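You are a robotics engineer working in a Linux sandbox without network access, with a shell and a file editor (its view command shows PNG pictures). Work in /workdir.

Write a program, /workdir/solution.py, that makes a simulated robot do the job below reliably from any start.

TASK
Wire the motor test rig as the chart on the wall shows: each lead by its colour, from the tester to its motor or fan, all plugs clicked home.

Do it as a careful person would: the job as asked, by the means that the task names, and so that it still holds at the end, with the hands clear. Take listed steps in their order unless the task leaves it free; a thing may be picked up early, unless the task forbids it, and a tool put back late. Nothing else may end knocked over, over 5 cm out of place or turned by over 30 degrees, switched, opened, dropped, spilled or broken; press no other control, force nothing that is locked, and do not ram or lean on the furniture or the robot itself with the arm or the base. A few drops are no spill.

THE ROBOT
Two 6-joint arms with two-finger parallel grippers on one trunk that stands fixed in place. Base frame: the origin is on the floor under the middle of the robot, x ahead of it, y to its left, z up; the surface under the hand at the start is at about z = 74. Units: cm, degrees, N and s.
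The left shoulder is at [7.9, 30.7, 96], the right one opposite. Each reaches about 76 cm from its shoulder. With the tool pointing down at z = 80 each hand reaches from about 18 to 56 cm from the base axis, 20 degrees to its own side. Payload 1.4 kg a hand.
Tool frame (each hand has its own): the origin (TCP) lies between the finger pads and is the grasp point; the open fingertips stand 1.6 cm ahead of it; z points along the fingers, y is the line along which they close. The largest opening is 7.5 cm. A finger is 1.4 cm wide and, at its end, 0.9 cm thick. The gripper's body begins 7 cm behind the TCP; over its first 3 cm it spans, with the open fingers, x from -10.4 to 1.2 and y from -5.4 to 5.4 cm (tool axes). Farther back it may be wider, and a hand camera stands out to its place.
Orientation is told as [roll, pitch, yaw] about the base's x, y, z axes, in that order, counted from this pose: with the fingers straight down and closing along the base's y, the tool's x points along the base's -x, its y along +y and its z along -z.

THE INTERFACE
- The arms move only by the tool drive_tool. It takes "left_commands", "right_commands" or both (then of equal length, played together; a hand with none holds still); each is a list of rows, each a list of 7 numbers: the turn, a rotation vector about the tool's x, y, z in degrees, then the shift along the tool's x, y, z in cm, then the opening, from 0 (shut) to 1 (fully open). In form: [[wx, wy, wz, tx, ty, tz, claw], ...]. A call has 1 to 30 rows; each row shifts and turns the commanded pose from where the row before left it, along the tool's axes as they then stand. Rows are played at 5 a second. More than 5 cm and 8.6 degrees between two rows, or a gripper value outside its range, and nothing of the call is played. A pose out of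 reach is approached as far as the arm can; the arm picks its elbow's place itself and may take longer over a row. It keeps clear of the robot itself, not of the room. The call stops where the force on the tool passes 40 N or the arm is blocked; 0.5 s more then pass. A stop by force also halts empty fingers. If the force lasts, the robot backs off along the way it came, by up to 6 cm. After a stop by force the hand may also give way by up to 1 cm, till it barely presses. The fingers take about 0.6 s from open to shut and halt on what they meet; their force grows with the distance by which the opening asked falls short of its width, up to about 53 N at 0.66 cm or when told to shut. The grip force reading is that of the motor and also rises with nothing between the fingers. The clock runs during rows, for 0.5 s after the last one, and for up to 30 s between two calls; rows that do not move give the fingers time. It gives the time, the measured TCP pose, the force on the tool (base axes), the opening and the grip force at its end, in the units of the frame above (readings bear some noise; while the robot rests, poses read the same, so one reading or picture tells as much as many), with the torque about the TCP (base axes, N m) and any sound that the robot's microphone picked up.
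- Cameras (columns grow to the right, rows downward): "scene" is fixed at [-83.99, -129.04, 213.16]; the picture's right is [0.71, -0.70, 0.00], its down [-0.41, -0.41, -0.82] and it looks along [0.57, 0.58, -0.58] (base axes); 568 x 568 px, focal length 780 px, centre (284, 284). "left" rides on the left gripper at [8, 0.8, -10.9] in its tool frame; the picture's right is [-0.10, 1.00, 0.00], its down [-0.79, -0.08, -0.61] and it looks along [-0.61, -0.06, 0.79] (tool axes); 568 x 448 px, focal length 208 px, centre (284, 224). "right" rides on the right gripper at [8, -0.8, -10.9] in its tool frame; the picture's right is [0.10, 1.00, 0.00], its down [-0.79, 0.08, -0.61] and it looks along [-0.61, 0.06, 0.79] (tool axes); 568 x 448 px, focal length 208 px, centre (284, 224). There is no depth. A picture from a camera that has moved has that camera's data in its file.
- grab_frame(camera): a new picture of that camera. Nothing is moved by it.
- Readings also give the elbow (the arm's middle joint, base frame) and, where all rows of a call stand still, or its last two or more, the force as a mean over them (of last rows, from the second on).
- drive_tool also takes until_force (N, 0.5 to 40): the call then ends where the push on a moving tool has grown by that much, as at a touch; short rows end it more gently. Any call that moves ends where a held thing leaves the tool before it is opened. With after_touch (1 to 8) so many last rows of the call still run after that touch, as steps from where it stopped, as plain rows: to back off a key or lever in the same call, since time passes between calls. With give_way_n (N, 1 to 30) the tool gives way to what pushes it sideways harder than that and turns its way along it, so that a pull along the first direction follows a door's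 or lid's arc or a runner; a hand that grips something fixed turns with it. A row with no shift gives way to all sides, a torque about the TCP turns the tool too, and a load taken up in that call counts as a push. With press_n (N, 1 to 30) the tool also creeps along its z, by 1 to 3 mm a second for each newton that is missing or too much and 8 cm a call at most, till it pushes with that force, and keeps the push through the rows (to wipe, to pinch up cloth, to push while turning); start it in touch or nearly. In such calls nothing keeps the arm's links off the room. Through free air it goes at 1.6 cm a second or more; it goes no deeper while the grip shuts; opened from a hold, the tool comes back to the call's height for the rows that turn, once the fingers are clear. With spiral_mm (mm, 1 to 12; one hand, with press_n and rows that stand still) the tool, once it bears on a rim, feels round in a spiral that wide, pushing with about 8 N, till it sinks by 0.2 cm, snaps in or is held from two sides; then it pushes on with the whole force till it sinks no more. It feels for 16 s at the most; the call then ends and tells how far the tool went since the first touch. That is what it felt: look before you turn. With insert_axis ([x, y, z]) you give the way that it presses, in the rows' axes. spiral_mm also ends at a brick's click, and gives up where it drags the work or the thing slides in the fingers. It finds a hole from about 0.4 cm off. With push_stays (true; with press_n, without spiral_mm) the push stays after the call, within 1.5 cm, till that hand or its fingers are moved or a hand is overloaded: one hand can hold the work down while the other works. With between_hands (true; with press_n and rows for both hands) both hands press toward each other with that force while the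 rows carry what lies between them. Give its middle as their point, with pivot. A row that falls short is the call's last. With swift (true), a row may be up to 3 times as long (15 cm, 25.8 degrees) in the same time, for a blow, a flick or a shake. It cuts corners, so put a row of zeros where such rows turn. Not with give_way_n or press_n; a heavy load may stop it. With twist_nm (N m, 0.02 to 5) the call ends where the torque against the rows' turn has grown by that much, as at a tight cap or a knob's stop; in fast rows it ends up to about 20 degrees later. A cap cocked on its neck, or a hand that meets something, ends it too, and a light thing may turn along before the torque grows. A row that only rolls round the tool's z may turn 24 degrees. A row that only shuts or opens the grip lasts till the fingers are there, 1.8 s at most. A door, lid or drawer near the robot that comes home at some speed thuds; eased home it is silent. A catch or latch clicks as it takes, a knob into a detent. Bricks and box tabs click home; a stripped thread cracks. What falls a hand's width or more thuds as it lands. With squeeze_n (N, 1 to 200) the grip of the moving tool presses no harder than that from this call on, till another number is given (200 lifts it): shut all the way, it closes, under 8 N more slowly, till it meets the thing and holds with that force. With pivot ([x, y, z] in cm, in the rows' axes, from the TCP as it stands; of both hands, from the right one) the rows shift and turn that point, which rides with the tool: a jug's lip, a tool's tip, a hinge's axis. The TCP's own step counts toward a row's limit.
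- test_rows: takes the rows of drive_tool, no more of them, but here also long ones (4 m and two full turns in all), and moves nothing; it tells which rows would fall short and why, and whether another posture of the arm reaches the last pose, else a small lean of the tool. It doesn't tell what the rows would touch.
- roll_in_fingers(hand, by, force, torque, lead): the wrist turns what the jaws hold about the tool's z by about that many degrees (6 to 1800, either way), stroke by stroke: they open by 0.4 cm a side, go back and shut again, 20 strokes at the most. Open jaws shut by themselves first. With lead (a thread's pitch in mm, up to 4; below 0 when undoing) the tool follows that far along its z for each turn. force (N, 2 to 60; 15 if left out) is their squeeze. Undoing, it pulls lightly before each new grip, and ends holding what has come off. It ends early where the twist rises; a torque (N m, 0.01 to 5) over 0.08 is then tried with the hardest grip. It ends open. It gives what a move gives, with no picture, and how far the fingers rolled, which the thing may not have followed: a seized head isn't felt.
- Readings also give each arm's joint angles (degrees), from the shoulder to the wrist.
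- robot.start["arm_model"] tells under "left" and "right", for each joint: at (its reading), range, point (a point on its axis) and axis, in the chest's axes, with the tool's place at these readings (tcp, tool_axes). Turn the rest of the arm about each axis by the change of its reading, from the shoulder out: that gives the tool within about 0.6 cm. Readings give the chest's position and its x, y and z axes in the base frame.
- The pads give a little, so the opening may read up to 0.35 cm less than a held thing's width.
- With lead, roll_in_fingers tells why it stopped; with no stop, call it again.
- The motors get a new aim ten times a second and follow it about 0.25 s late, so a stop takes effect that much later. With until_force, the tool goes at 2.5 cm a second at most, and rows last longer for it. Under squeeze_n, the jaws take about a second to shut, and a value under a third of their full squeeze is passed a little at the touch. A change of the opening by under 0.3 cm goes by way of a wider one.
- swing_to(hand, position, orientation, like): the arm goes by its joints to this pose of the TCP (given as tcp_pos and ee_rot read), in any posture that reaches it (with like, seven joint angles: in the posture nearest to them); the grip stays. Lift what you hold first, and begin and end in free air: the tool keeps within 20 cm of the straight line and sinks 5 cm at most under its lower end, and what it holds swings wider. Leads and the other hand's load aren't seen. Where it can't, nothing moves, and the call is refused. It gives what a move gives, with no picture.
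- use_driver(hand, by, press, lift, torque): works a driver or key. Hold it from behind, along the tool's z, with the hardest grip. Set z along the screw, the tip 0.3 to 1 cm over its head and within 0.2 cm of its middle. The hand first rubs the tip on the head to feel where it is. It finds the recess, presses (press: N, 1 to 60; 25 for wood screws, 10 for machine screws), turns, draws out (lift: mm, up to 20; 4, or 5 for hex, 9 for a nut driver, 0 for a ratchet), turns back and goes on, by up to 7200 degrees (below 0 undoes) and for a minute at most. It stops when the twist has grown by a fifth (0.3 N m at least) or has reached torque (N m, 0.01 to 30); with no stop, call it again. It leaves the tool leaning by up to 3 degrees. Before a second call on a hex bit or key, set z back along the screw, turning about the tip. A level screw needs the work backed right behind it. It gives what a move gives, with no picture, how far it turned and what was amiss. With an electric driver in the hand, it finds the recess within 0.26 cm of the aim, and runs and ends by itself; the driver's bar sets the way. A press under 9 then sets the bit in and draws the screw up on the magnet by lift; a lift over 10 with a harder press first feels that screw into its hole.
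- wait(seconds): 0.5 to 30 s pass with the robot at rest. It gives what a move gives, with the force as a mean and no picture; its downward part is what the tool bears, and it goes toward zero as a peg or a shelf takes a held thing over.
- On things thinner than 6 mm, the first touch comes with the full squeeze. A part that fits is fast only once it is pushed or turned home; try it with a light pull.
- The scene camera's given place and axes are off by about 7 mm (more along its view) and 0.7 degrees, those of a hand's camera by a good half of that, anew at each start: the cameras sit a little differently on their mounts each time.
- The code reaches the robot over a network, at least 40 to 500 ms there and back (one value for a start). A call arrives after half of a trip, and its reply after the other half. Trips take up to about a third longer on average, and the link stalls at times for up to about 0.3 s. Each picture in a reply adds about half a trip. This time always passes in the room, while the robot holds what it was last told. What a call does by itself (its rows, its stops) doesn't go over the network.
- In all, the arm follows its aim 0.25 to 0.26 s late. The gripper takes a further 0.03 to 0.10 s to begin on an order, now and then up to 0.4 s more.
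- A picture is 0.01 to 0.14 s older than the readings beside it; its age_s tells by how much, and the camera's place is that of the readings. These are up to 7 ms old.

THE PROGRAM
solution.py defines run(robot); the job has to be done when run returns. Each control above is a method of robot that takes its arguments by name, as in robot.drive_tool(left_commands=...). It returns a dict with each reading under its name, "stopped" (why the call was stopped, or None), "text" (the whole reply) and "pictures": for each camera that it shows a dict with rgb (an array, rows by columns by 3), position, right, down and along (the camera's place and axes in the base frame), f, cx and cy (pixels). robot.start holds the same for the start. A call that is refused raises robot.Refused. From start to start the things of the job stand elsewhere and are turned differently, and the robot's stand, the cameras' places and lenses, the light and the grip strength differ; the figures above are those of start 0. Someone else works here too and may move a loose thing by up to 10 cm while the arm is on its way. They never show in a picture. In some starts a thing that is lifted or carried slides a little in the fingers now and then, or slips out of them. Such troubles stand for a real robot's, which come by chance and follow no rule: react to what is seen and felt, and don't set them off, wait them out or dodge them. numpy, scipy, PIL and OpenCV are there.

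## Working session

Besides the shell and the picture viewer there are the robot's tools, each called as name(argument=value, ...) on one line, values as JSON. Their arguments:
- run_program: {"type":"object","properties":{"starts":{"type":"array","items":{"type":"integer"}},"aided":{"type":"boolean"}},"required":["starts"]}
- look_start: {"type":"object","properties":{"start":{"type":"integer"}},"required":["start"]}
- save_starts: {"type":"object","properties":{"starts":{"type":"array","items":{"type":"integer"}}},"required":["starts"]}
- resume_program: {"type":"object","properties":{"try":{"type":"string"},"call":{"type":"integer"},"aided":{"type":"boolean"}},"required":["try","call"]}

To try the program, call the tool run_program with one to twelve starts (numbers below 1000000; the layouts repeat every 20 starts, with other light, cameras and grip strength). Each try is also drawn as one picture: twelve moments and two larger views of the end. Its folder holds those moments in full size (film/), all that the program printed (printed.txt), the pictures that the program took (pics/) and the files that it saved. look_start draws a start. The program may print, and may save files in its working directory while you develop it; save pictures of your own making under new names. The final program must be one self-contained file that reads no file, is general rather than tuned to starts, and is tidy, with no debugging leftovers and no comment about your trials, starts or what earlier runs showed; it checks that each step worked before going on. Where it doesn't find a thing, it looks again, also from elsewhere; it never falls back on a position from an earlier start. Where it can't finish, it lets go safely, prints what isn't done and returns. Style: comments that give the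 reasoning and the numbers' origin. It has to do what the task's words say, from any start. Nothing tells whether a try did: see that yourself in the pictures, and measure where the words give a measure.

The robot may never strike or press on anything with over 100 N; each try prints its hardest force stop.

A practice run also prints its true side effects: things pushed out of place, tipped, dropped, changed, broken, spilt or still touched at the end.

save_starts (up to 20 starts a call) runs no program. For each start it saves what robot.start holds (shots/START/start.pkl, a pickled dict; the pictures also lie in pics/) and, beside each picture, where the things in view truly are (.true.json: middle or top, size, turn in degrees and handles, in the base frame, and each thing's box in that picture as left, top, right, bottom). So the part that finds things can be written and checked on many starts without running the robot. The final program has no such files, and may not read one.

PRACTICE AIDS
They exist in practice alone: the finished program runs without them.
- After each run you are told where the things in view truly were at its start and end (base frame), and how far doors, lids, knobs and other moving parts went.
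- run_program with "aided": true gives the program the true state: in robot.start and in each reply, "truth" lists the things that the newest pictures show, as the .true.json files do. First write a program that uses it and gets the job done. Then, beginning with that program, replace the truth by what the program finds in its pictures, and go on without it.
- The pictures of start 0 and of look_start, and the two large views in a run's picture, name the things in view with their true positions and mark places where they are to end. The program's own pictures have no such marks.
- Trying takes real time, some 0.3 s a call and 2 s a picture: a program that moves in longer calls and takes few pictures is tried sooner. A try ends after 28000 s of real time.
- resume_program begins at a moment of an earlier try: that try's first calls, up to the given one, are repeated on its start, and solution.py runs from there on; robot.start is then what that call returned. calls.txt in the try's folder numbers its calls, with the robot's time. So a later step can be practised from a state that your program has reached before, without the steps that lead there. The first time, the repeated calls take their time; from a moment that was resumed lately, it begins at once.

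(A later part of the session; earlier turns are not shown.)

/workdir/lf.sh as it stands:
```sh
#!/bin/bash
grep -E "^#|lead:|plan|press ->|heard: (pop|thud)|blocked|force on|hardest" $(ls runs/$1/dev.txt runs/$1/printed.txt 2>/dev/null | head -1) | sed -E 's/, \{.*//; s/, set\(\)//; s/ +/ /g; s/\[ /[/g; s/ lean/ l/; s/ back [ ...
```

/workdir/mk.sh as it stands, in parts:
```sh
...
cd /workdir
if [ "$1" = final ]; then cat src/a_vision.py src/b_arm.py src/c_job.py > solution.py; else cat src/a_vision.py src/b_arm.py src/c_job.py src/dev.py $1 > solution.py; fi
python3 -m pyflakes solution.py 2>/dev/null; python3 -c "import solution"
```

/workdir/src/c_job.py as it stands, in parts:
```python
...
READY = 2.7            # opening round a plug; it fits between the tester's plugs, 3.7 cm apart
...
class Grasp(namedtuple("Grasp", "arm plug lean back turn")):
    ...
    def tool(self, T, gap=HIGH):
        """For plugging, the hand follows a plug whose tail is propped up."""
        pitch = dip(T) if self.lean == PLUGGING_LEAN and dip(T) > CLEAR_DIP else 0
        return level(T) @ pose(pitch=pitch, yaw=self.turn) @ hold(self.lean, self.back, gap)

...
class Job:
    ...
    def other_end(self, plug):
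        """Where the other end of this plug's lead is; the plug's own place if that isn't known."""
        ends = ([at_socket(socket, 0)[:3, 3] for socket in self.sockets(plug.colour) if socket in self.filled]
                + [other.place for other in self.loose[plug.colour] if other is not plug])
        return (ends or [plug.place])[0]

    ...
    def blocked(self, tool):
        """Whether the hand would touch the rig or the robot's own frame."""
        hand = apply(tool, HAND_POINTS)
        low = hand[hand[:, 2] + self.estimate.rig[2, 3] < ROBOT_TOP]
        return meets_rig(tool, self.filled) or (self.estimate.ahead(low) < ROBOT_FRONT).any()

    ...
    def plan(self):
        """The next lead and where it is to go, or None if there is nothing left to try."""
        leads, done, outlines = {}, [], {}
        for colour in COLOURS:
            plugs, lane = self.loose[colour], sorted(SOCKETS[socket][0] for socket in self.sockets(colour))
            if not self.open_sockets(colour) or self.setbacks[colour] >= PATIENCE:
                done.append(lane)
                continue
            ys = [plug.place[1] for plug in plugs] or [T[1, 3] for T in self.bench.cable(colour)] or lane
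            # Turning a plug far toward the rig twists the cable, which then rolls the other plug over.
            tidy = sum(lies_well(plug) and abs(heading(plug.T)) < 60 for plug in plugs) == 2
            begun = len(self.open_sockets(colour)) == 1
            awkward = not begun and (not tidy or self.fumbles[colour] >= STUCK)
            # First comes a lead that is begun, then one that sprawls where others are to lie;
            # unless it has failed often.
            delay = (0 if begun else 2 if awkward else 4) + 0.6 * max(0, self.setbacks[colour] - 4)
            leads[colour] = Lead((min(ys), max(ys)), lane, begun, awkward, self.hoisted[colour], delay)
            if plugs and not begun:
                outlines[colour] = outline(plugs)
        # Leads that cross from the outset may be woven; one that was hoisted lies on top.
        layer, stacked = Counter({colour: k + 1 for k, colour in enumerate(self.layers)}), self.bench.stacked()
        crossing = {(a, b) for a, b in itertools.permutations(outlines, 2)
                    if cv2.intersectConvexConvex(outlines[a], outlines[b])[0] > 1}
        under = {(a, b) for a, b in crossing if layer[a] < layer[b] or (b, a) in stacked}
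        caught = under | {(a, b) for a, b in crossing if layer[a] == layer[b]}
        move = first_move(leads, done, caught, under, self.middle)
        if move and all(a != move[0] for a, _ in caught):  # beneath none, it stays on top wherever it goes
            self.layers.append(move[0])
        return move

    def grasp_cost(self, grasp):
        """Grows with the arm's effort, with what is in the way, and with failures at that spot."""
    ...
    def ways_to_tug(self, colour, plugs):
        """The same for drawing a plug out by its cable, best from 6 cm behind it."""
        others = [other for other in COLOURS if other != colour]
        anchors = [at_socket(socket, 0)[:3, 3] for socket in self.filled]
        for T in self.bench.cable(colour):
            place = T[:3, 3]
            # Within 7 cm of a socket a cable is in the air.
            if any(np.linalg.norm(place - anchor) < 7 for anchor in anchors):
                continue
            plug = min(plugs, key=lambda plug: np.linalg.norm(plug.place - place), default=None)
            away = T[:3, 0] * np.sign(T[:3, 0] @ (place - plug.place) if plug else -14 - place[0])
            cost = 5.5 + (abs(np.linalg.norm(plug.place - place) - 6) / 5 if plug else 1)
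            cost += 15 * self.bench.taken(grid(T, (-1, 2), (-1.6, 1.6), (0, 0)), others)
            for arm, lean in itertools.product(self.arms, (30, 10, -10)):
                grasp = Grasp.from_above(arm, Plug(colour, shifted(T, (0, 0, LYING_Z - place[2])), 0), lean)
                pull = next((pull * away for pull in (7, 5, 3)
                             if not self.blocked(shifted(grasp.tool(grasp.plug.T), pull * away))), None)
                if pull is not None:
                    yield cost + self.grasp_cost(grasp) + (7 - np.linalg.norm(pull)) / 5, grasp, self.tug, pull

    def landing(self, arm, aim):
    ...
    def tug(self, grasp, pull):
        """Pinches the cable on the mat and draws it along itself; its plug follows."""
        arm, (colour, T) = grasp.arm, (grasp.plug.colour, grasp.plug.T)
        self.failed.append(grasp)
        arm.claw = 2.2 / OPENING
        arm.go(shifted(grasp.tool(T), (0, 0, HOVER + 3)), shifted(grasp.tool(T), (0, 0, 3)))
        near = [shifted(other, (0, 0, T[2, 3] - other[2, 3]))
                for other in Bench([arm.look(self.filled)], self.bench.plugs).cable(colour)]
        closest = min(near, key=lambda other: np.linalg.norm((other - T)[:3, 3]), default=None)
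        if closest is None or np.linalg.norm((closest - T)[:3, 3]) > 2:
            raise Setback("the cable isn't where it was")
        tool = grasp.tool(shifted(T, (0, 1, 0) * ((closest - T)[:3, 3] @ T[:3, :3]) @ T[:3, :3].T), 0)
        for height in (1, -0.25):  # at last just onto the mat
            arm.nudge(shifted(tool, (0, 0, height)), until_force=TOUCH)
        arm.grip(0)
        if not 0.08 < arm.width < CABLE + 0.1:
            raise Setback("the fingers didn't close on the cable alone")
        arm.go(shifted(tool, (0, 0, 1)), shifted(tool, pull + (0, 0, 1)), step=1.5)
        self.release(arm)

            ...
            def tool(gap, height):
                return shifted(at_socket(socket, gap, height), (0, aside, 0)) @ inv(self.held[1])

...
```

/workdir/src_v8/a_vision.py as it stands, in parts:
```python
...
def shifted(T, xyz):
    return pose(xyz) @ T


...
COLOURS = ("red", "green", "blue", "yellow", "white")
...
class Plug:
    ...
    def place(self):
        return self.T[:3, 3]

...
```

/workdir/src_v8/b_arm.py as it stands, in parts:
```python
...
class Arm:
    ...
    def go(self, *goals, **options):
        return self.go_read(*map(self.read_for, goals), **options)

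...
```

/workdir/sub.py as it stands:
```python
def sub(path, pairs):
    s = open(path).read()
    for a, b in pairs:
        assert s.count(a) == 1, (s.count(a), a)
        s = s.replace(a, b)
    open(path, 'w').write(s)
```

```bash
cd /workdir && cat l2.sh fp.py mp.py && ./l2.sh 031_start426 170 | tail -60
```

```text
#!/bin/bash
./lf.sh $1 100 | sed 's/ [0-9]*s$//; s/ caught / C:/; s/ awkward/ A:/; s/ *l -\?[0-9]*>/>/' | tr -d "'" | awk '/^PLAN/{printf "\n%s", substr($0,6); next} {printf "%s", $0}' | sed 's/  */ /g; s/\[ /[/g; s/ \]/]/g' | cut -c1-${2:-150}; echo
import glob,json,os,sys
from PIL import Image, ImageDraw
run,lo,hi=sys.argv[1],int(sys.argv[2]),int(sys.argv[3])
calls=[int(l.split()[0]) for l in open(f'/workdir/runs/{run}/calls.txt') if 'grab_frame' in l]
fs=[f for f in sorted(glob.glob(f'/workdir/runs/{run}/pics/*.png'),key=lambda f:int(os.path.basename(f).split('_')[0])) if not os.path.basename(f).startswith('000')]
print(len(calls),len(fs))
sel=[(n,f) for n,f in zip(calls,fs) if lo<=n<=hi]
for n,f in sel: print(n,os.path.basename(f), json.load(open(f[:-4]+'.json'))['position'])
sel=sel[-12:]
im=Image.new('RGB',(568*3,448*((len(sel)+2)//3)))
for k,(n,f) in enumerate(sel):
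    a=Image.open(f).convert('RGB').rotate(180); ImageDraw.Draw(a).text((5,5),f'call {n}',fill=(255,0,0)); im.paste(a,(568*(k%3),448*(k//3)))
im.save('/workdir/view/a.png')
import glob,sys
from PIL import Image,ImageDraw
run=sys.argv[1]; lo,hi=int(sys.argv[2]),int(sys.argv[3])
fs=sorted((int(f.split('_')[-1][:-4]),f) for f in glob.glob(f'runs/{run}/map_*.png')); fs=[(n,f) for n,f in fs if lo<=n<=hi][:21]
w,h=600,214
im=Image.new('RGB',(w*3,h*((len(fs)+2)//3)))
for k,(n,f) in enumerate(fs):
    a=Image.open(f).resize((w,h),Image.LANCZOS); d=ImageDraw.Draw(a); d.text((4,4),str(n),fill=(255,255,0))
    for y in (22.2,14.8,7.4,3.7,0,-3.7,-7.4,-14.8,-21.3,-27.9): d.line([((48-y)/94*w,0),((48-y)/94*w,6)],fill=(255,0,255),width=3)
    im.paste(a,((k%3)*w,(k//3)*h))
im.save('view/a.png')
(red, 31) C:rw wr_ A: #113 hoist <left red [-13 -5 -3] [-1 -2 5]> 31 { #123 heard: thud} !! DROPPED on purpose
(red, 31) C:rw wr yg_ A: r #137 shift <left red [-12 0 -3] [84 -2 23]> 7
(red, 31) C:rg_ rw ry wr_ yr_ A: r #159 shift <left red [-3 14 -3] [91 -0 22]> 7
(blue, -36) C:rg_ rw ry wr_ yr A: #179 hoist <right blue [-7 -29 -3] [-0 -0 -5]> -36 { #189 heard: thud} !! DROPPED on purpose
(blue, -36) C:rg_ rw ry wr_ yr_ A: b #203 tug <right blue [-11 -37 -3] [0 0 -54]> [-4 5 0]
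(blue, -36) C:rg_ rw ry wr_ yr_ A: b #224 tug <right blue [-17 -32 -3] [0 0 -60]> [-3 6 0]
(blue, -36) C:rg_ rw ry wr_ yr_ A: b #243 tug <right blue [-19 -27 -3] [0 0 -63]> [-3 6 0]
(blue, -36) C:rg_ rw ry wr_ yr_ A: b #260 hoist <right blue [-19 -27 -3] [89 -1 -43]> -36 { #265 stopped in row 2 (right hand): the force on the tool changed by as much a
(blue, -36) C:rg_ rw ry wr_ yr_ A: b #276 hoist <right blue [-19 -27 -3] [90 -0 -43]> -36 !! the fingers rest on something
(blue, -36) C:rg_ rw ry wr_ yr_ A: b #292 hoist <right blue [-17 -26 -2] [90 -3 -47]> -36 { #297 stopped in row 2 (right hand): the force on the tool changed by as much a
(blue, -36) C:rg_ rw ry wr_ yr_ A: b #308 shift <right blue [-17 -26 -2] [89 -3 -47]> -18 { #313 stopped in row 2 (right hand): the force on the tool changed by as much a
(blue, -36) C:rg_ rw ry wr_ yr_ A: b #324 shift <right blue [-19 -27 -3] [89 -1 -43]> -27 { #329 stopped in row 2 (right hand): the force on the tool changed by as much a
(red, 31) C:rg_ rw ry wr_ yr_ A: b #339 hoist <left red [-10 0 -3] [2 -1 -43]> 31
(yellow, 8) C:yg_ A: b #367 hoist <right yellow [-7 6 -3] [-2 -1 -24]> 8
(yellow, 7) C:wy_ A: b #399 hoist <right yellow [-5 4 -3] [0 -0 3]> 7
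(white, -3) C:wy_ A: b #429 hoist <right white [-6 -0 -2] [1 -0 -16]> -3
(blue, -36) C:gw_ yw_ A: b #459 hoist <right blue [-18 -26 -2] [86 -0 -45]> -36 { #464 stopped in row 2 (right hand): the force on the tool changed by as much as was aske
(blue, -36) C:gw_ yw_ A: b #475 shift <right blue [-18 -26 -2] [86 -0 -46]> -18 { #480 stopped in row 2 (right hand): the force on the tool changed by as much as was aske
(blue, -36) C:gw_ yw_ A: b #491 hoist <right blue [-17 -26 -2] [91 -1 -46]> -36 !! the fingers rest on something
(blue, -36) C:gw_ yw_ A: b #507 shift <right blue [-19 -27 -3] [96 -2 -42]> -27 { #512 stopped in row 2 (right hand): the force on the tool changed by as much as was aske
(white, -5) C:gw_ yw_ A: b #524 hoist <left white [-8 14 -3] [3 -0 -2]> -5
(red, 31) C:awkward b #554 hoist <left red [-3 25 -3] [1 -1 5]> 31
(blue, -36) C:awkward b #581 tug <right blue [-20 -23 -3] [0 0 -52]> [-1 2 0] { #585 stopped in row 2 (right hand): the force on the tool changed by as much as was asked;
(blue, -36) C:awkward b #598 hoist <right blue [-19 -27 -3] [95 -2 -42]> -36 !! the fingers rest on something
(red, 31) C:awkward b #615 hoist <left red [-6 27 -4] [-0 0 14]> 31
(red, 33) C:gr_ A: rb #649 hoist <left red [-6 27 -4] [-2 2 20]> 33
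(green, 22) C:awkward b #677 tug <left green [-14 19 -3] [0 0 28]> [-6 -3 -0]
(green, 20) C:awkward b #692 hoist <left green [-12 19 -3] [-3 1 6]> 20 !! the fingers rest on something
(green, 20) C:awkward b #706 hoist <left green [-14 20 -3] [-1 -4 36]> 20 { #711 stopped in row 2 (left hand): the force on the tool changed by as much as was asked; the 
(green, 20) C:awkward gb #720 hoist <left green [-12 19 -3] [-2 1 5]> 20
(green, 42) C:rg_ A: gb #752 hoist <left green [-15 29 -3] [0 -1 45]> 42
(yellow, 8) C:awkward b #786 hoist <left yellow [-8 6 -3] [-2 -2 6]> 8
(yellow, 7) C:wy_ A: b #818 hoist <left yellow [-8 3 -3] [-2 -0 17]> 7
(white, -4) C:wy_ A: b #850 hoist <left white [-8 -1 -3] [-1 -0 -11]> -4
(white, -4) C:wy_ yw_ A: b #881 hoist <right white [-6 -1 -3] [-2 -0 -7]> -4
(blue, -36) C:yw_ A: b #915 hoist <right blue [-19 -27 -3] [89 -1 -42]> -36 { #920 stopped in row 2 (right hand): the force on the tool changed by as much as was asked; t
(green, 23) C:yw_ A: b #934 hoist <left green [-8 44 -4] [-3 7 -23]> 23
(green, 22) C:rg_ yw_ A: gb #965 hoist <left green [-22 15 -3] [-2 -3 -63]> 22
(blue, -36) C:rg_ yw_ A: b 0s !! no plug is within reach
(green, 22) C:rg_ yw_ A: gb #1001 hoist <left green [-11 26 -3] [2 2 -21]> 22
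(green, 23) C:rg_ yw_ A: gb #1031 hoist <left green [-11 17 -3] [-0 -1 15]> 23
(blue, -36) C:rg_ yw_ A: b #1058 hoist <right blue [-19 -27 -3] [90 -1 -42]> -36 { #1063 stopped in row 2 (right hand): the force on the tool changed by as much as was as
(white, -4) C:rg_ yw_ A: b #1074 hoist <right white [-8 -1 -3] [-1 2 -8]> -4
(blue, -36) C:rg_ yw_ A: b 0s !! no plug is within reach
(blue, -36) C:rg_ yw_ A: b 0s !! no plug is within reach
(white, -5) C:rg_ yw_ A: b #1120 hoist <right white [-9 -1 -3] [0 5 -17]> -5
(yellow, 6) C:rg_ yw_ A: b #1150 hoist <right yellow [-9 3 -3] [-0 2 12]> 6
(yellow, 8) C:rg_ A: b #1184 hoist <right yellow [-4 2 -3] [-0 0 6]> 8
(yellow, None) C:rg_ wy_ A: b #1214 plug_in <right yellow [-9 3 -3] [-0 3 11]> (tester, E) OK
(yellow, None) C:rg_ A: b #1245 plug_in <right yellow [-10 10 -3] [-0 -0 41]> (load, E) OK
(green, None) C:rg_ A: b #1277 plug_in <left green [-8 20 -4] [-0 5 -2]> (tester, Y) OK
(green, None) C:awkward b #1306 plug_in <left green [-10 23 -3] [-3 -1 51]> (load, Y) OK
(red, None) C:awkward b #1337 plug_in <left red [-8 30 -4] [-1 3 19]> (load, X) OK
(red, None) C:awkward b #1367 plug_in <left red [-9 35 -4] [-1 -1 39]> (tester, X) OK
(blue, -36) C:awkward b 0s !! no plug is within reach
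(white, None) C:awkward b #1396 plug_in <right white [-10 -5 -3] [3 -2 -1]> (load, FAN) { #1417 heard: snap | stopped in row 15 (right hand): the arm was blocked; the com
(white, None) C:awkward b #1424 plug_in <right white [-8 -4 -3] [-0 -1 49]> (tester, FAN) OK
(blue, -36) C:awkward b 0s !! no plug is within reach
None C:awkward #1454 inspect
```

```bash
cd /workdir && python3 fp.py 031_start426 195 268 | tail -14
```

```text
217 251_right.png [23.67, -31.58, 101.93]
220 254_left.png [23.06, 16.99, 101.37]
223 257_right.png [31.64, -22.93, 101.02]
226 261_right.png [24.97, -26.85, 89.13]
234 269_right.png [25.27, -1.75, 99.54]
236 271_right.png [23.04, -16.66, 101.27]
238 273_right.png [23.95, -31.79, 102.06]
241 277_left.png [23.12, 16.83, 101.39]
245 281_right.png [25.09, -25.5, 92.09]
253 289_right.png [25.41, -1.57, 99.68]
255 292_right.png [23.08, -16.74, 101.35]
258 295_left.png [23.32, 16.8, 101.5]
262 299_right.png [22.2, -25.3, 96.5]
264 301_right.png [22.04, -25.34, 89.58]
```

View /workdir/view/a.png

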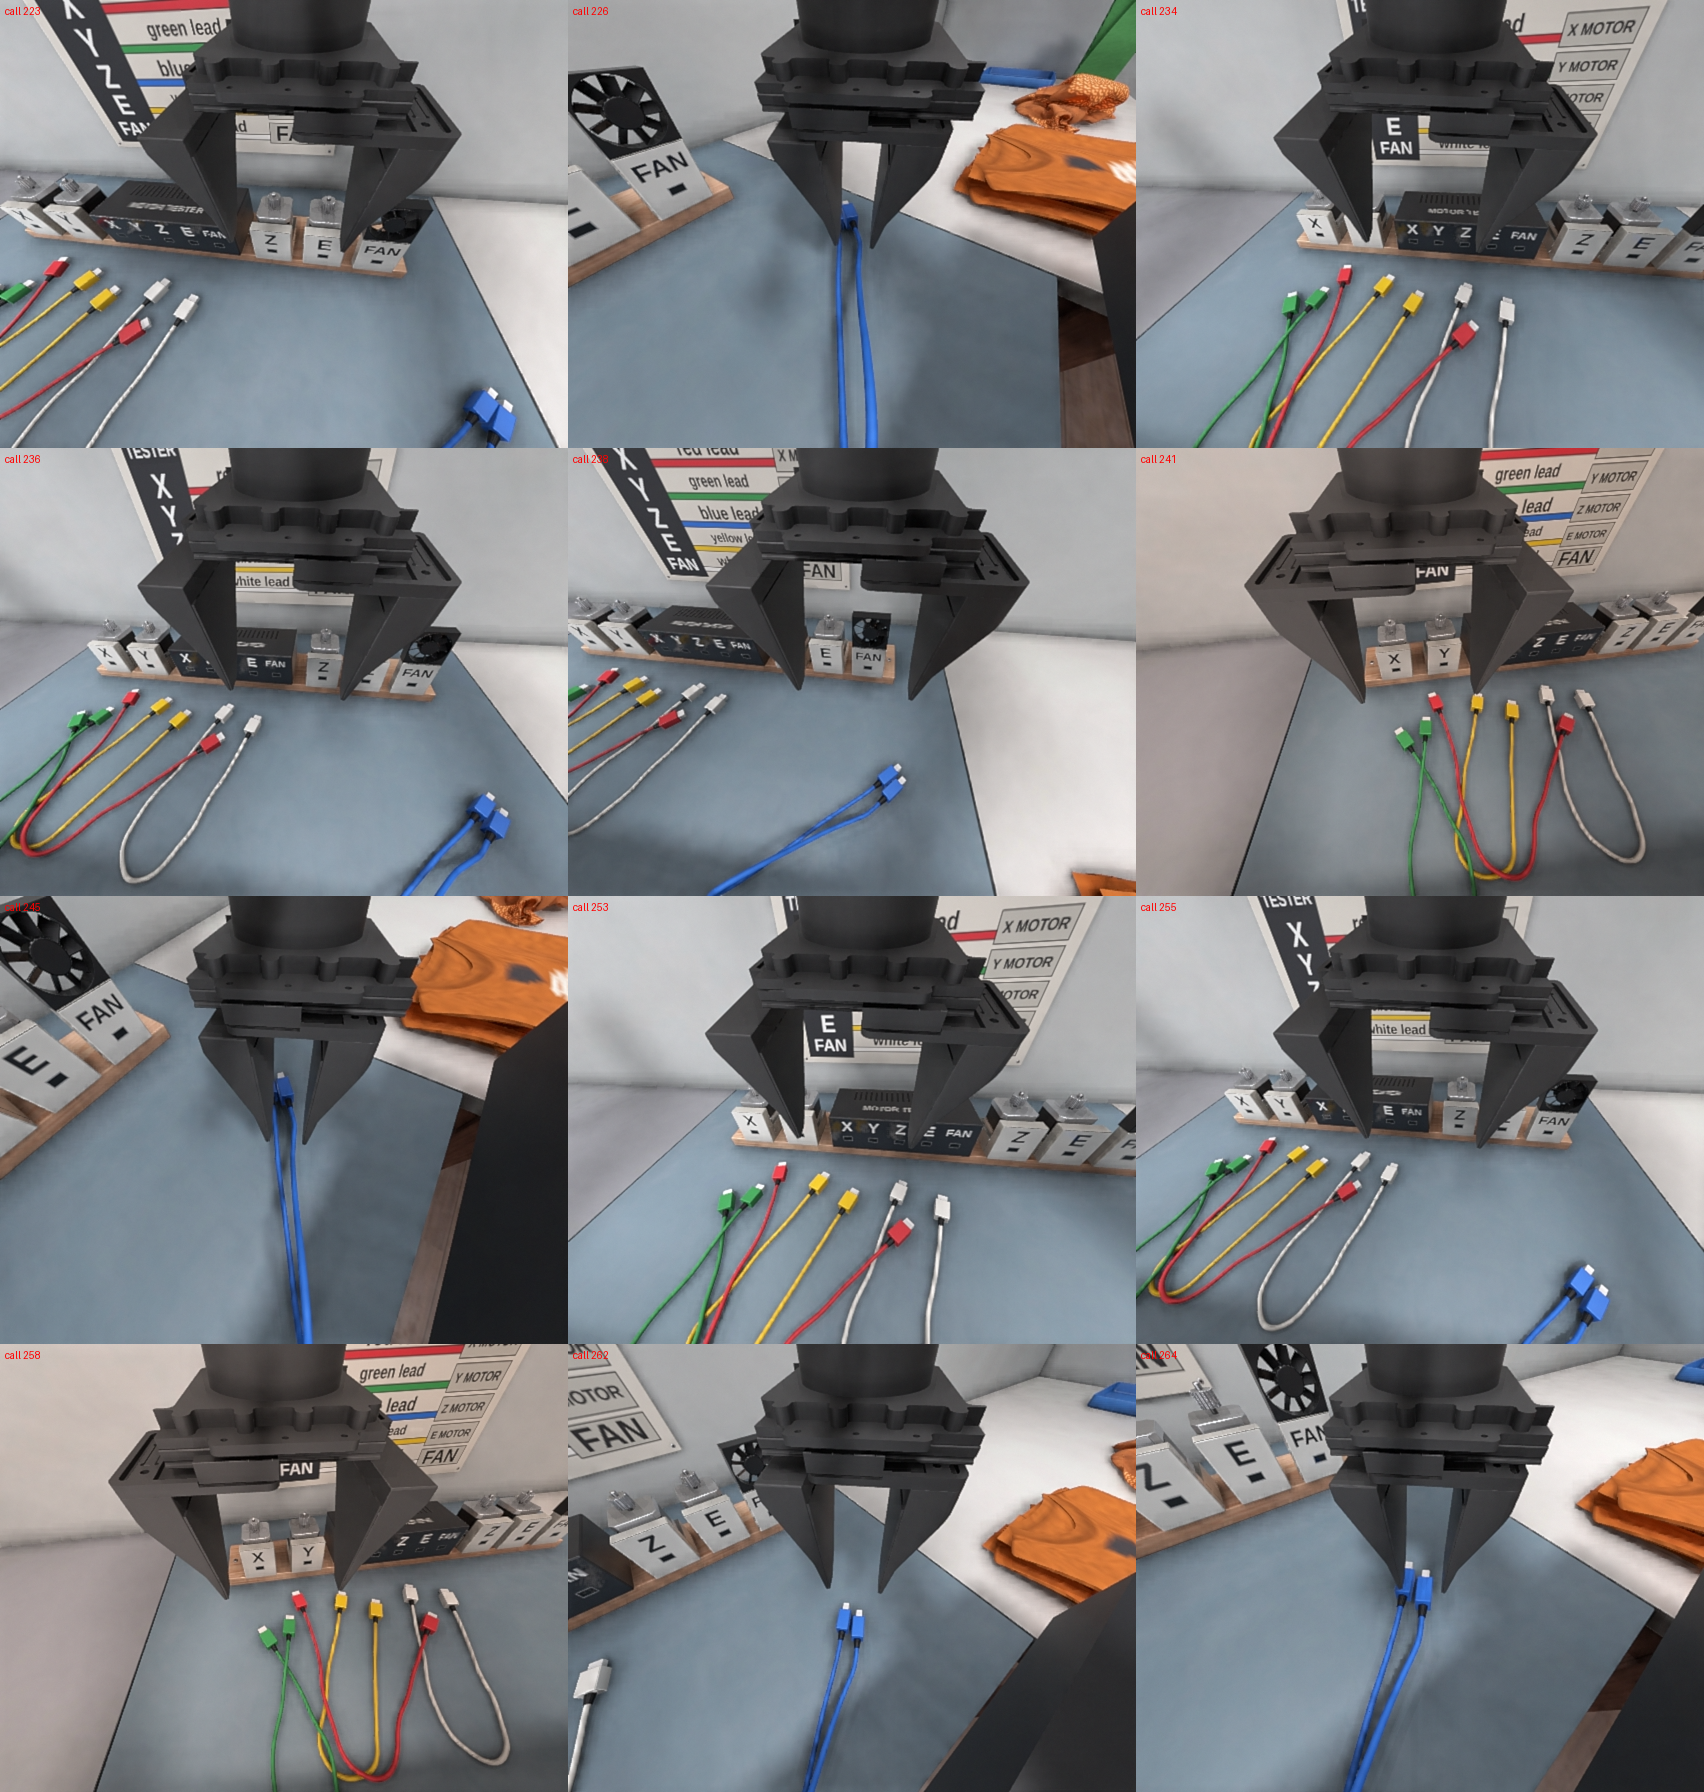

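```bash
cd /workdir && cat > ed10.py <<'EOF'
from sub import sub
sub('src/c_job.py', [
('''            # First comes a lead that is begun, then one that sprawls where others are to lie;
            # unless it has failed often.
            delay = (0 if begun else 2 if awkward else 4) + 0.6 * max(0, self.setbacks[colour] - 4)
''', '''            # First comes a lead that is begun, then one that sprawls where others are to lie;
            # unless it has failed often. Beyond 6, others would be moved over and over just to put it off.
            delay = min(6, (0 if begun else 2 if awkward else 4) + 0.6 * max(0, self.setbacks[colour] - 4))
'''),
('''        """The same for drawing a plug out by its cable, best from 6 cm behind it."""
        others = [other for other in COLOURS if other != colour]
''', '''        """The same for moving a plug by its cable, best from 6 cm behind it: lengthwise and low,
        which draws it from under things. Two plugs with no room for a finger between them would
        come along together, so there the cable is swung aside, over the other plug if need be."""
        others = [other for other in COLOURS if other != colour]
        twins = len(plugs) == 2 and np.linalg.norm(plugs[0].place - plugs[1].place) < READY
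'''),
('''            away = T[:3, 0] * np.sign(T[:3, 0] @ (place - plug.place) if plug else -14 - place[0])
            cost = 5.5 + (abs(np.linalg.norm(plug.place - place) - 6) / 5 if plug else 1)
''', '''            axis, lift = (T[:3, 1], 3) if twins else (T[:3, 0], 1)
            origin = self.other_end(plug) if twins else plug and plug.place
            away = axis * np.sign(axis @ (place - origin) if plug else -14 - place[0])
            cost = 5.5 + (abs(np.linalg.norm(plug.place - place) - 6) / 5 if plug else 1)
'''),
('''                pull = next((pull * away for pull in (7, 5, 3)
                             if not self.blocked(shifted(grasp.tool(grasp.plug.T), pull * away))), None)
                if pull is not None:
                    yield cost + self.grasp_cost(grasp) + (7 - np.linalg.norm(pull)) / 5, grasp, self.tug, pull
''', '''                far = next((far for far in (7, 5, 3)
                            if not self.blocked(shifted(grasp.tool(grasp.plug.T), far * away))), None)
                if far:
                    yield cost + self.grasp_cost(grasp) + (7 - far) / 5, grasp, self.tug, far * away + (0, 0, lift)
'''),
('''        """Pinches the cable on the mat and draws it along itself; its plug follows."""''',
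 '''        """Pinches the cable on the mat and moves it by `pull`; its plug follows."""'''),
('''        arm.go(shifted(tool, (0, 0, 1)), shifted(tool, pull + (0, 0, 1)), step=1.5)
''', '''        arm.go(*(shifted(tool, offset) for offset in ((0, 0, pull[2]), pull, (*pull[:2], 1))), step=1.5)
'''),
])
EOF
python3 ed10.py && ./mk.sh && sed -n 1,330p src/a_vision.py
```

```text
"""Wires the motor test rig as the chart on the wall shows.

The arms' readings are off by degrees while a socket forgives 2 mm, so the hand cameras steer:

1. Each camera's mount is found from the outline of its own fingers, and its place from the
   labels and sockets on the rig. A filter turns every look into the rig's place and the
   joints' errors.
2. The chart on the wall gives each channel's colour.
3. The mat is looked over before every move. A search orders the leads so that no plugged lead
   comes to lie over a loose plug; a lead that is in the way is laid aside first.
4. A plug is taken at its rear, measured in the fingers, offered to its socket and pushed till
   its latch is heard. Whatever fails is laid down and tried again from a new look.
5. All sockets are looked at in the end, and whenever a latch is heard to open.

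Sizes of the rig, the leads and the fingers are measured off close pictures of those parts;
the other figures about the robot come from its description. Where things are is always seen.
"""

import heapq
import itertools
from collections import Counter, namedtuple
from functools import lru_cache

import cv2
import numpy as np
from scipy import ndimage
from scipy.spatial import ConvexHull
from scipy.spatial.transform import Rotation

# --------------------------------------------------------------------------
# Poses: 4 x 4 matrices, cm and degrees. "Rig frame": the origin is the middle
# of the tester's Z socket, x goes into the sockets, y to the left, z up.
# --------------------------------------------------------------------------


def pose(xyz=(0, 0, 0), roll=0.0, pitch=0.0, yaw=0.0):
    T = np.eye(4)
    T[:3, :3] = Rotation.from_euler("xyz", [roll, pitch, yaw], degrees=True).as_matrix()
    T[:3, 3] = xyz
    return T


def from_step(step):
    """The pose for a shift (cm) and a rotation vector (degrees)."""
    T = np.eye(4)
    T[:3, :3] = cv2.Rodrigues(np.radians(np.asarray(step[3:], float)))[0]
    T[:3, 3] = step[:3]
    return T


def to_step(T):
    return np.r_[T[:3, 3], Rotation.from_matrix(T[:3, :3]).as_rotvec(degrees=True)]


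def inv(T):
    out = np.eye(4)
    out[:3, :3] = T[:3, :3].T
    out[:3, 3] = -T[:3, 3] @ T[:3, :3]
    return out


def apply(T, points):
    return np.asarray(points, float) @ T[:3, :3].T + T[:3, 3]


def shifted(T, xyz):
    return pose(xyz) @ T


def heading(T):
    return np.degrees(np.arctan2(T[1, 0], T[0, 0]))


def level(T):
    return pose(T[:3, 3], yaw=heading(T))


def dip(T):
    """By how many degrees the x axis points down."""
    return -np.degrees(np.arcsin(np.clip(T[2, 0], -1, 1)))


def wrap(degrees):
    return (degrees + 180) % 360 - 180


def jacobian(function, x, h=1e-3):
    at = function(x)
    return at, np.array([(function(x + d) - at) / h for d in np.eye(len(x)) * h]).T


def ramp(value, zero, one):
    return np.clip((value - zero) / (one - zero), 0, 1)


DOWN = pose(pitch=180)  # the tool's axes at ee_rot = [0, 0, 0]

# --------------------------------------------------------------------------
# The things of the job
# --------------------------------------------------------------------------

CHANNELS = ("X", "Y", "Z", "E", "FAN")  # the chart's rows, from the top
COLOURS = ("red", "green", "blue", "yellow", "white")

# The rig is one rigid unit. All ten sockets lie in its front plane (x = 0) at
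# one height; these are their y, and the cap height of the label over each.
SOCKETS = {
    ("tester", "X"): (7.41, 1.60), ("tester", "Y"): (3.70, 1.60), ("tester", "Z"): (0.0, 1.60),
    ("tester", "E"): (-3.70, 1.60), ("tester", "FAN"): (-7.41, 1.06),
    ("load", "X"): (22.24, 1.79), ("load", "Y"): (14.78, 1.79), ("load", "Z"): (-14.76, 1.86),
    ("load", "E"): (-21.31, 1.86), ("load", "FAN"): (-27.87, 1.41),
}
LABEL_Z = 2.26  # the labels' middle over the sockets' middle
MAT_Z = -4.05   # the mat that the leads lie on
RIG_TOP = 3.7   # the top of the tester and of the motors' plates
WALL_X = 18.0   # the wall with the chart; only the scale of the chart's picture depends on it

# A plug, in its own frame (x toward the nose, origin in the body's middle).
BODY = (2.2, 1.6, 1.2)
NOSE = (0.8, 1.1, 0.6)
BOOT = 0.9      # the black cone behind the body
CABLE = 0.4     # thickness

# The labels' bold sans letters as outlines, in hundredths of their height.
GLYPHS = {
    "X": [[(74, 0), (49, 40), (23, 0), (1, 0), (36, 53), (4, 100), (26, 100), (49, 65), (71, 100),
           (93, 100), (62, 53), (96, 0)]],
    "Y": [[(59, 41), (59, 0), (38, 0), (38, 41), (2, 100), (24, 100), (48, 58), (73, 100), (95, 100)]],
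    "Z": [[(85, 0), (4, 0), (4, 15), (58, 84), (10, 84), (10, 100), (82, 100), (82, 85), (28, 16), (85, 16)]],
    "E": [[(10, 0), (10, 100), (88, 100), (88, 84), (31, 84), (31, 59), (84, 59), (84, 43), (31, 43),
           (31, 16), (91, 16), (91, 0)]],
    "FAN": [[(31, 84), (31, 53), (82, 53), (82, 37), (31, 37), (31, 0), (10, 0), (10, 100), (83, 100), (83, 84)],
            [(161, 0), (152, 26), (114, 26), (105, 0), (84, 0), (121, 100), (146, 100), (182, 0)],
            [(133, 85), (119, 41), (148, 41)],
            [(256, 0), (214, 75), (214, 0), (195, 0), (195, 100), (219, 100), (262, 25), (262, 100),
             (281, 100), (281, 0)]],
}

# The right hand's open fingers, traced along the outline that its camera sees (tool frame);
# the left hand is its mirror image.
FINGER_OUTLINE = [
    [(0.65, 6.21, -5.99), (0.61, 3.68, 1.33)],
    [(0.45, 3.75, 1.46), (-0.72, 3.70, 1.28), (-4.30, 3.91, -2.72)],
    [(0.34, -6.20, -6.78), (0.47, -6.11, -4.98), (0.53, -4.47, -1.20), (0.47, -4.02, 1.58)],
    [(0.32, -3.75, 1.67), (-1.01, -3.70, 0.99), (-3.83, -3.84, -2.34)],
]
# A hull round one finger (y counted outward from its pad) and round the palm.
FINGER_HULL = [(0.55, 0, 1.7), (-0.9, 0, 1.5), (0.55, 0.35, 1.7), (-0.9, 0.35, 1.5), (0.6, 2.45, -4.9),
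               (1.0, 0, -6.8), (-8.0, 0, -6.8), (1.0, 2.6, -6.8), (-8.0, 2.6, -6.8)]
PALM_HULL = list(itertools.product((-10.4, 1.3), (-5.6, 5.6), (-14.0, -6.4)))
OPENING = 7.5  # at a gripper value of 1


class Solid:
    """A convex body: its corners, faces and edges."""

    def __init__(self, corners, creased=True):
        self.corners = np.array(corners, float)
        hull = ConvexHull(self.corners)
        self.faces = hull.equations
        self.creased = creased
        self.edges = [(*np.delete(triangle, k), i, j)
                      for i, (triangle, neighbours) in enumerate(zip(hull.simplices, hull.neighbors))
                      for k, j in enumerate(neighbours)
                      if j > i and self.faces[i, :3] @ self.faces[j, :3] < 0.9999]

    def hides(self, points, eye):
        """For each point, whether the line from it to the eye passes through this body."""
        a = points @ self.faces[:, :3].T + self.faces[:, 3]
        b = self.faces[:, :3] @ eye + self.faces[:, 3]
        t = a / np.where(abs(a - b) < 1e-9, 1e-9, a - b)
        return np.where(a > b, t, 0).max(1).clip(0) < np.where(a < b, t, 1).min(1).clip(None, 1) - 1e-4


def block(x0, x1, width, height):
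    return Solid(list(itertools.product((x0, x1), (-width / 2, width / 2), (-height / 2, height / 2))))


def cone(x0, r0, x1, r1):
    return Solid([(x, r * np.cos(a), r * np.sin(a)) for x, r in ((x0, r0), (x1, r1))
                  for a in np.arange(12) * np.pi / 6], creased=False)


HALF = BODY[0] / 2
TIP = HALF + NOSE[0]
LYING_Z = MAT_Z + BODY[2] / 2
# The body's rounded edges draw its outline in, most where it meets its own shadow.
PLUG_PARTS = (block(-HALF + 0.01, HALF - 0.01, BODY[1] - 0.03, BODY[2] - 0.1),
              block(HALF, TIP, NOSE[1], NOSE[2]),
              cone(-HALF, 0.37, -HALF - BOOT, 0.26))
PLUG_CORNERS = np.vstack([part.corners for part in PLUG_PARTS])
PLUG_ROOM = block(-HALF - 0.15, TIP + 0.15, BODY[1] + 0.3, BODY[2] + 0.3)
CABLE_START = cone(-HALF - BOOT, 0.3, -HALF - BOOT - 3, 0.5)  # widens, as the cable may bend

# --------------------------------------------------------------------------
# Pictures
# --------------------------------------------------------------------------


class View:
    """A hand camera's picture and that camera's pose `cam` in the rig frame."""

    def __init__(self, picture, cam):
        self.rgb = np.asarray(picture["rgb"])
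        self.f = picture["f"]
        self.centre = np.array([picture["cx"], picture["cy"]]) - 0.5
        self.cam = cam
        self.grey = self.rgb.astype(np.float32).mean(2)
        # The root evens out the contrast of edges in light and in shade.
        self.even = np.sqrt(self.rgb.astype(np.float32) * 255)
        self.free = np.ones(self.grey.shape, np.uint8)  # 0 where the hand is in the way
        self.located = False
        self._likeness = None

    @property
    def eye(self):
        return self.cam[:3, 3]

    def depth(self, points):
        return (np.asarray(points) - self.eye) @ self.cam[:3, 2]

    def pixels(self, points, cam=None):
        cam = self.cam if cam is None else cam
        c = (np.asarray(points) - cam[:3, 3]) @ cam[:3, :3]
        return c[..., :2] / np.maximum(c[..., 2:], 1e-2) * self.f + self.centre

    def inside(self, uv, margin=2):
        h, w = self.grey.shape
        return (uv > margin).all(-1) & (uv < (w - 1 - margin, h - 1 - margin)).all(-1)

    def on_plane(self, uv, axis, level, cam=None):
        """Where the rays through these pixels meet the plane point[axis] = level."""
        cam = self.cam if cam is None else cam
        uv = np.asarray(uv, float)
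        rays = np.concatenate([(uv - self.centre) / self.f, np.ones(uv.shape[:-1] + (1,))], -1) @ cam[:3, :3].T
        along = rays[..., axis:axis + 1]
        return cam[:3, 3] + rays * (level - cam[axis, 3]) / np.where(abs(along) < 1e-6, 1e-6, along)

    def cover(self, points, margin=2):
        """Marks what a body with these corners hides."""
        hull = cv2.convexHull(self.pixels(points).round().astype(np.int32))
        cv2.fillConvexPoly(self.free, hull, 0)
        cv2.polylines(self.free, [hull], True, 0, 2 * margin)

    def sample(self, image, uv, how=cv2.INTER_CUBIC):
        uv = np.clip(uv, -1e4, 1e4).astype(np.float32)
        return cv2.remap(image, uv[..., 0], uv[..., 1], how, borderMode=cv2.BORDER_REPLICATE)

    def front_patch(self, middle, shape, pitch):
        """A square-on picture of the rig's front plane, and which of it is seen."""
        y, z = np.meshgrid(middle[1] - (np.arange(shape[1]) - (shape[1] - 1) / 2) * pitch,
                           middle[2] - (np.arange(shape[0]) - (shape[0] - 1) / 2) * pitch)
        uv = self.pixels(np.stack([0 * y, y, z], -1))
        return self.sample(self.grey, uv), self.inside(uv) & (self.sample(self.free, uv, cv2.INTER_NEAREST) > 0)

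    def front_pixel_size(self, middle):
        spans = self.pixels(middle + np.array([[0, 0.1, 0], [0, 0, 0.1]])) - self.pixels(middle)
        return 0.1 / np.sqrt(abs(np.linalg.det(spans)) + 1e-6)

    @property
    def likeness(self):
        """For each lead colour, and for "dark", how much each pixel looks like it (0 to 1).

        Colours go by ratios of channels, which shade leaves alone; the limits lie between
        the leads' dyes and the nearest other thing (the wooden board, the blue-grey mat).
        White and dark go by the brightness against the surroundings."""
        if self._likeness is None:
            rgb = self.rgb.astype(np.float32) + 4
            r, g, b = cv2.split(rgb)
            low, high = rgb.min(2), rgb.max(2)

            def around(a):
                small = cv2.resize(a, None, fx=0.25, fy=0.25, interpolation=cv2.INTER_AREA)
                return cv2.resize(cv2.medianBlur(small.clip(1, 255).astype(np.uint8), 25), a.shape[::-1])

            self._likeness = {
                "red": ramp(1 - np.maximum(g, b) / r, 0.4, 0.6),
                "green": ramp(1 - np.maximum(r, b) / g, 0.1, 0.25),
                "blue": ramp(1 - np.maximum(r, g) / b, 0.24, 0.4),
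                "yellow": ramp(1 - b / np.minimum(r, g), 0.42, 0.65) * ramp(g / r, 0.55, 0.65),
                "white": ramp(low / around(low), 1.15, 1.5) * ramp(low / high, 0.6, 0.7),
                "dark": ramp(high / around(high), 0.75, 0.5),
            }
        return self._likeness


def robust_fit(misses, start, spread, weights, scale, group=1):
    """Least squares with a prior (zero mean, covariance `spread`) in which misses beyond
    `scale` count less and less. Gives the result, its covariance and each miss's weight."""
    x, prior = np.array(start, float), np.linalg.inv(spread)
    trust = np.ones(len(weights))
    for round_ in range(5):
        r, J = jacobian(misses, x)
        if round_:
            trust = np.repeat(1 / (1 + (r.reshape(-1, group) ** 2).sum(1) / scale ** 2), group)
        w = weights * trust
        information = J.T @ (J * w[:, None]) + prior
        x -= np.linalg.solve(information, J.T @ (w * r) + prior @ x)
    return x, np.linalg.inv(information), trust[::group]


def find_edges(view, ends, reach):
    """For short lines in the picture, the nearest strong edge within `reach` pixels across
    each: a point on it, the line's normal and how clear the edge is (0 to 1)."""
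    along = ends[:, 1] - ends[:, 0]
    normal = along[:, ::-1] * [1, -1] / np.linalg.norm(along, axis=1, keepdims=True)
    across = np.arange(-reach - 1, reach + 1.01, 0.5)
    uv = (ends[:, None, None, 0] + np.linspace(0, 1, 5)[:, None, None] * along[:, None, None]
          + across[:, None] * normal[:, None, None])
    profile = view.sample(view.even, uv.reshape(-1, len(across), 2)).reshape(len(ends), 5, -1, 3).mean(1)
    slope = np.linalg.norm(profile[:, 2:] - profile[:, :-2], axis=2)
    across, mid = across[2:-2], slope[:, 1:-1]
    score = ((mid >= slope[:, :-2]) & (mid >= slope[:, 2:])) * np.sqrt(mid) * np.exp(-0.5 * (across / reach) ** 2)
    k, i = score.argmax(1), np.arange(len(ends))
    a, b, c = slope[i, k], slope[i, k + 1], slope[i, k + 2]
    offset = np.clip(across[k] + 0.25 * (a - c) / np.minimum(a - 2 * b + c, -1e-6), -reach, reach)
    clear = b / (b + 8) * (score.max(1) > 0) * view.inside(ends.mean(1))  # 8: a few times the grain
    return ends.mean(1) + normal * offset[:, None], normal, clear


def split(a, b, count):
    """An edge in `count` pieces, without its ends, where other edges blur in."""
    t = np.linspace(0.08, 0.92, count + 1)[:, None]
    points = np.asarray(a) * (1 - t) + np.asarray(b) * t
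    return np.stack([points[:-1], points[1:]], 1)


# --------------------------------------------------------------------------
# Where the camera is: on the hand (by the fingers), to the rig (by the labels)
# --------------------------------------------------------------------------
```

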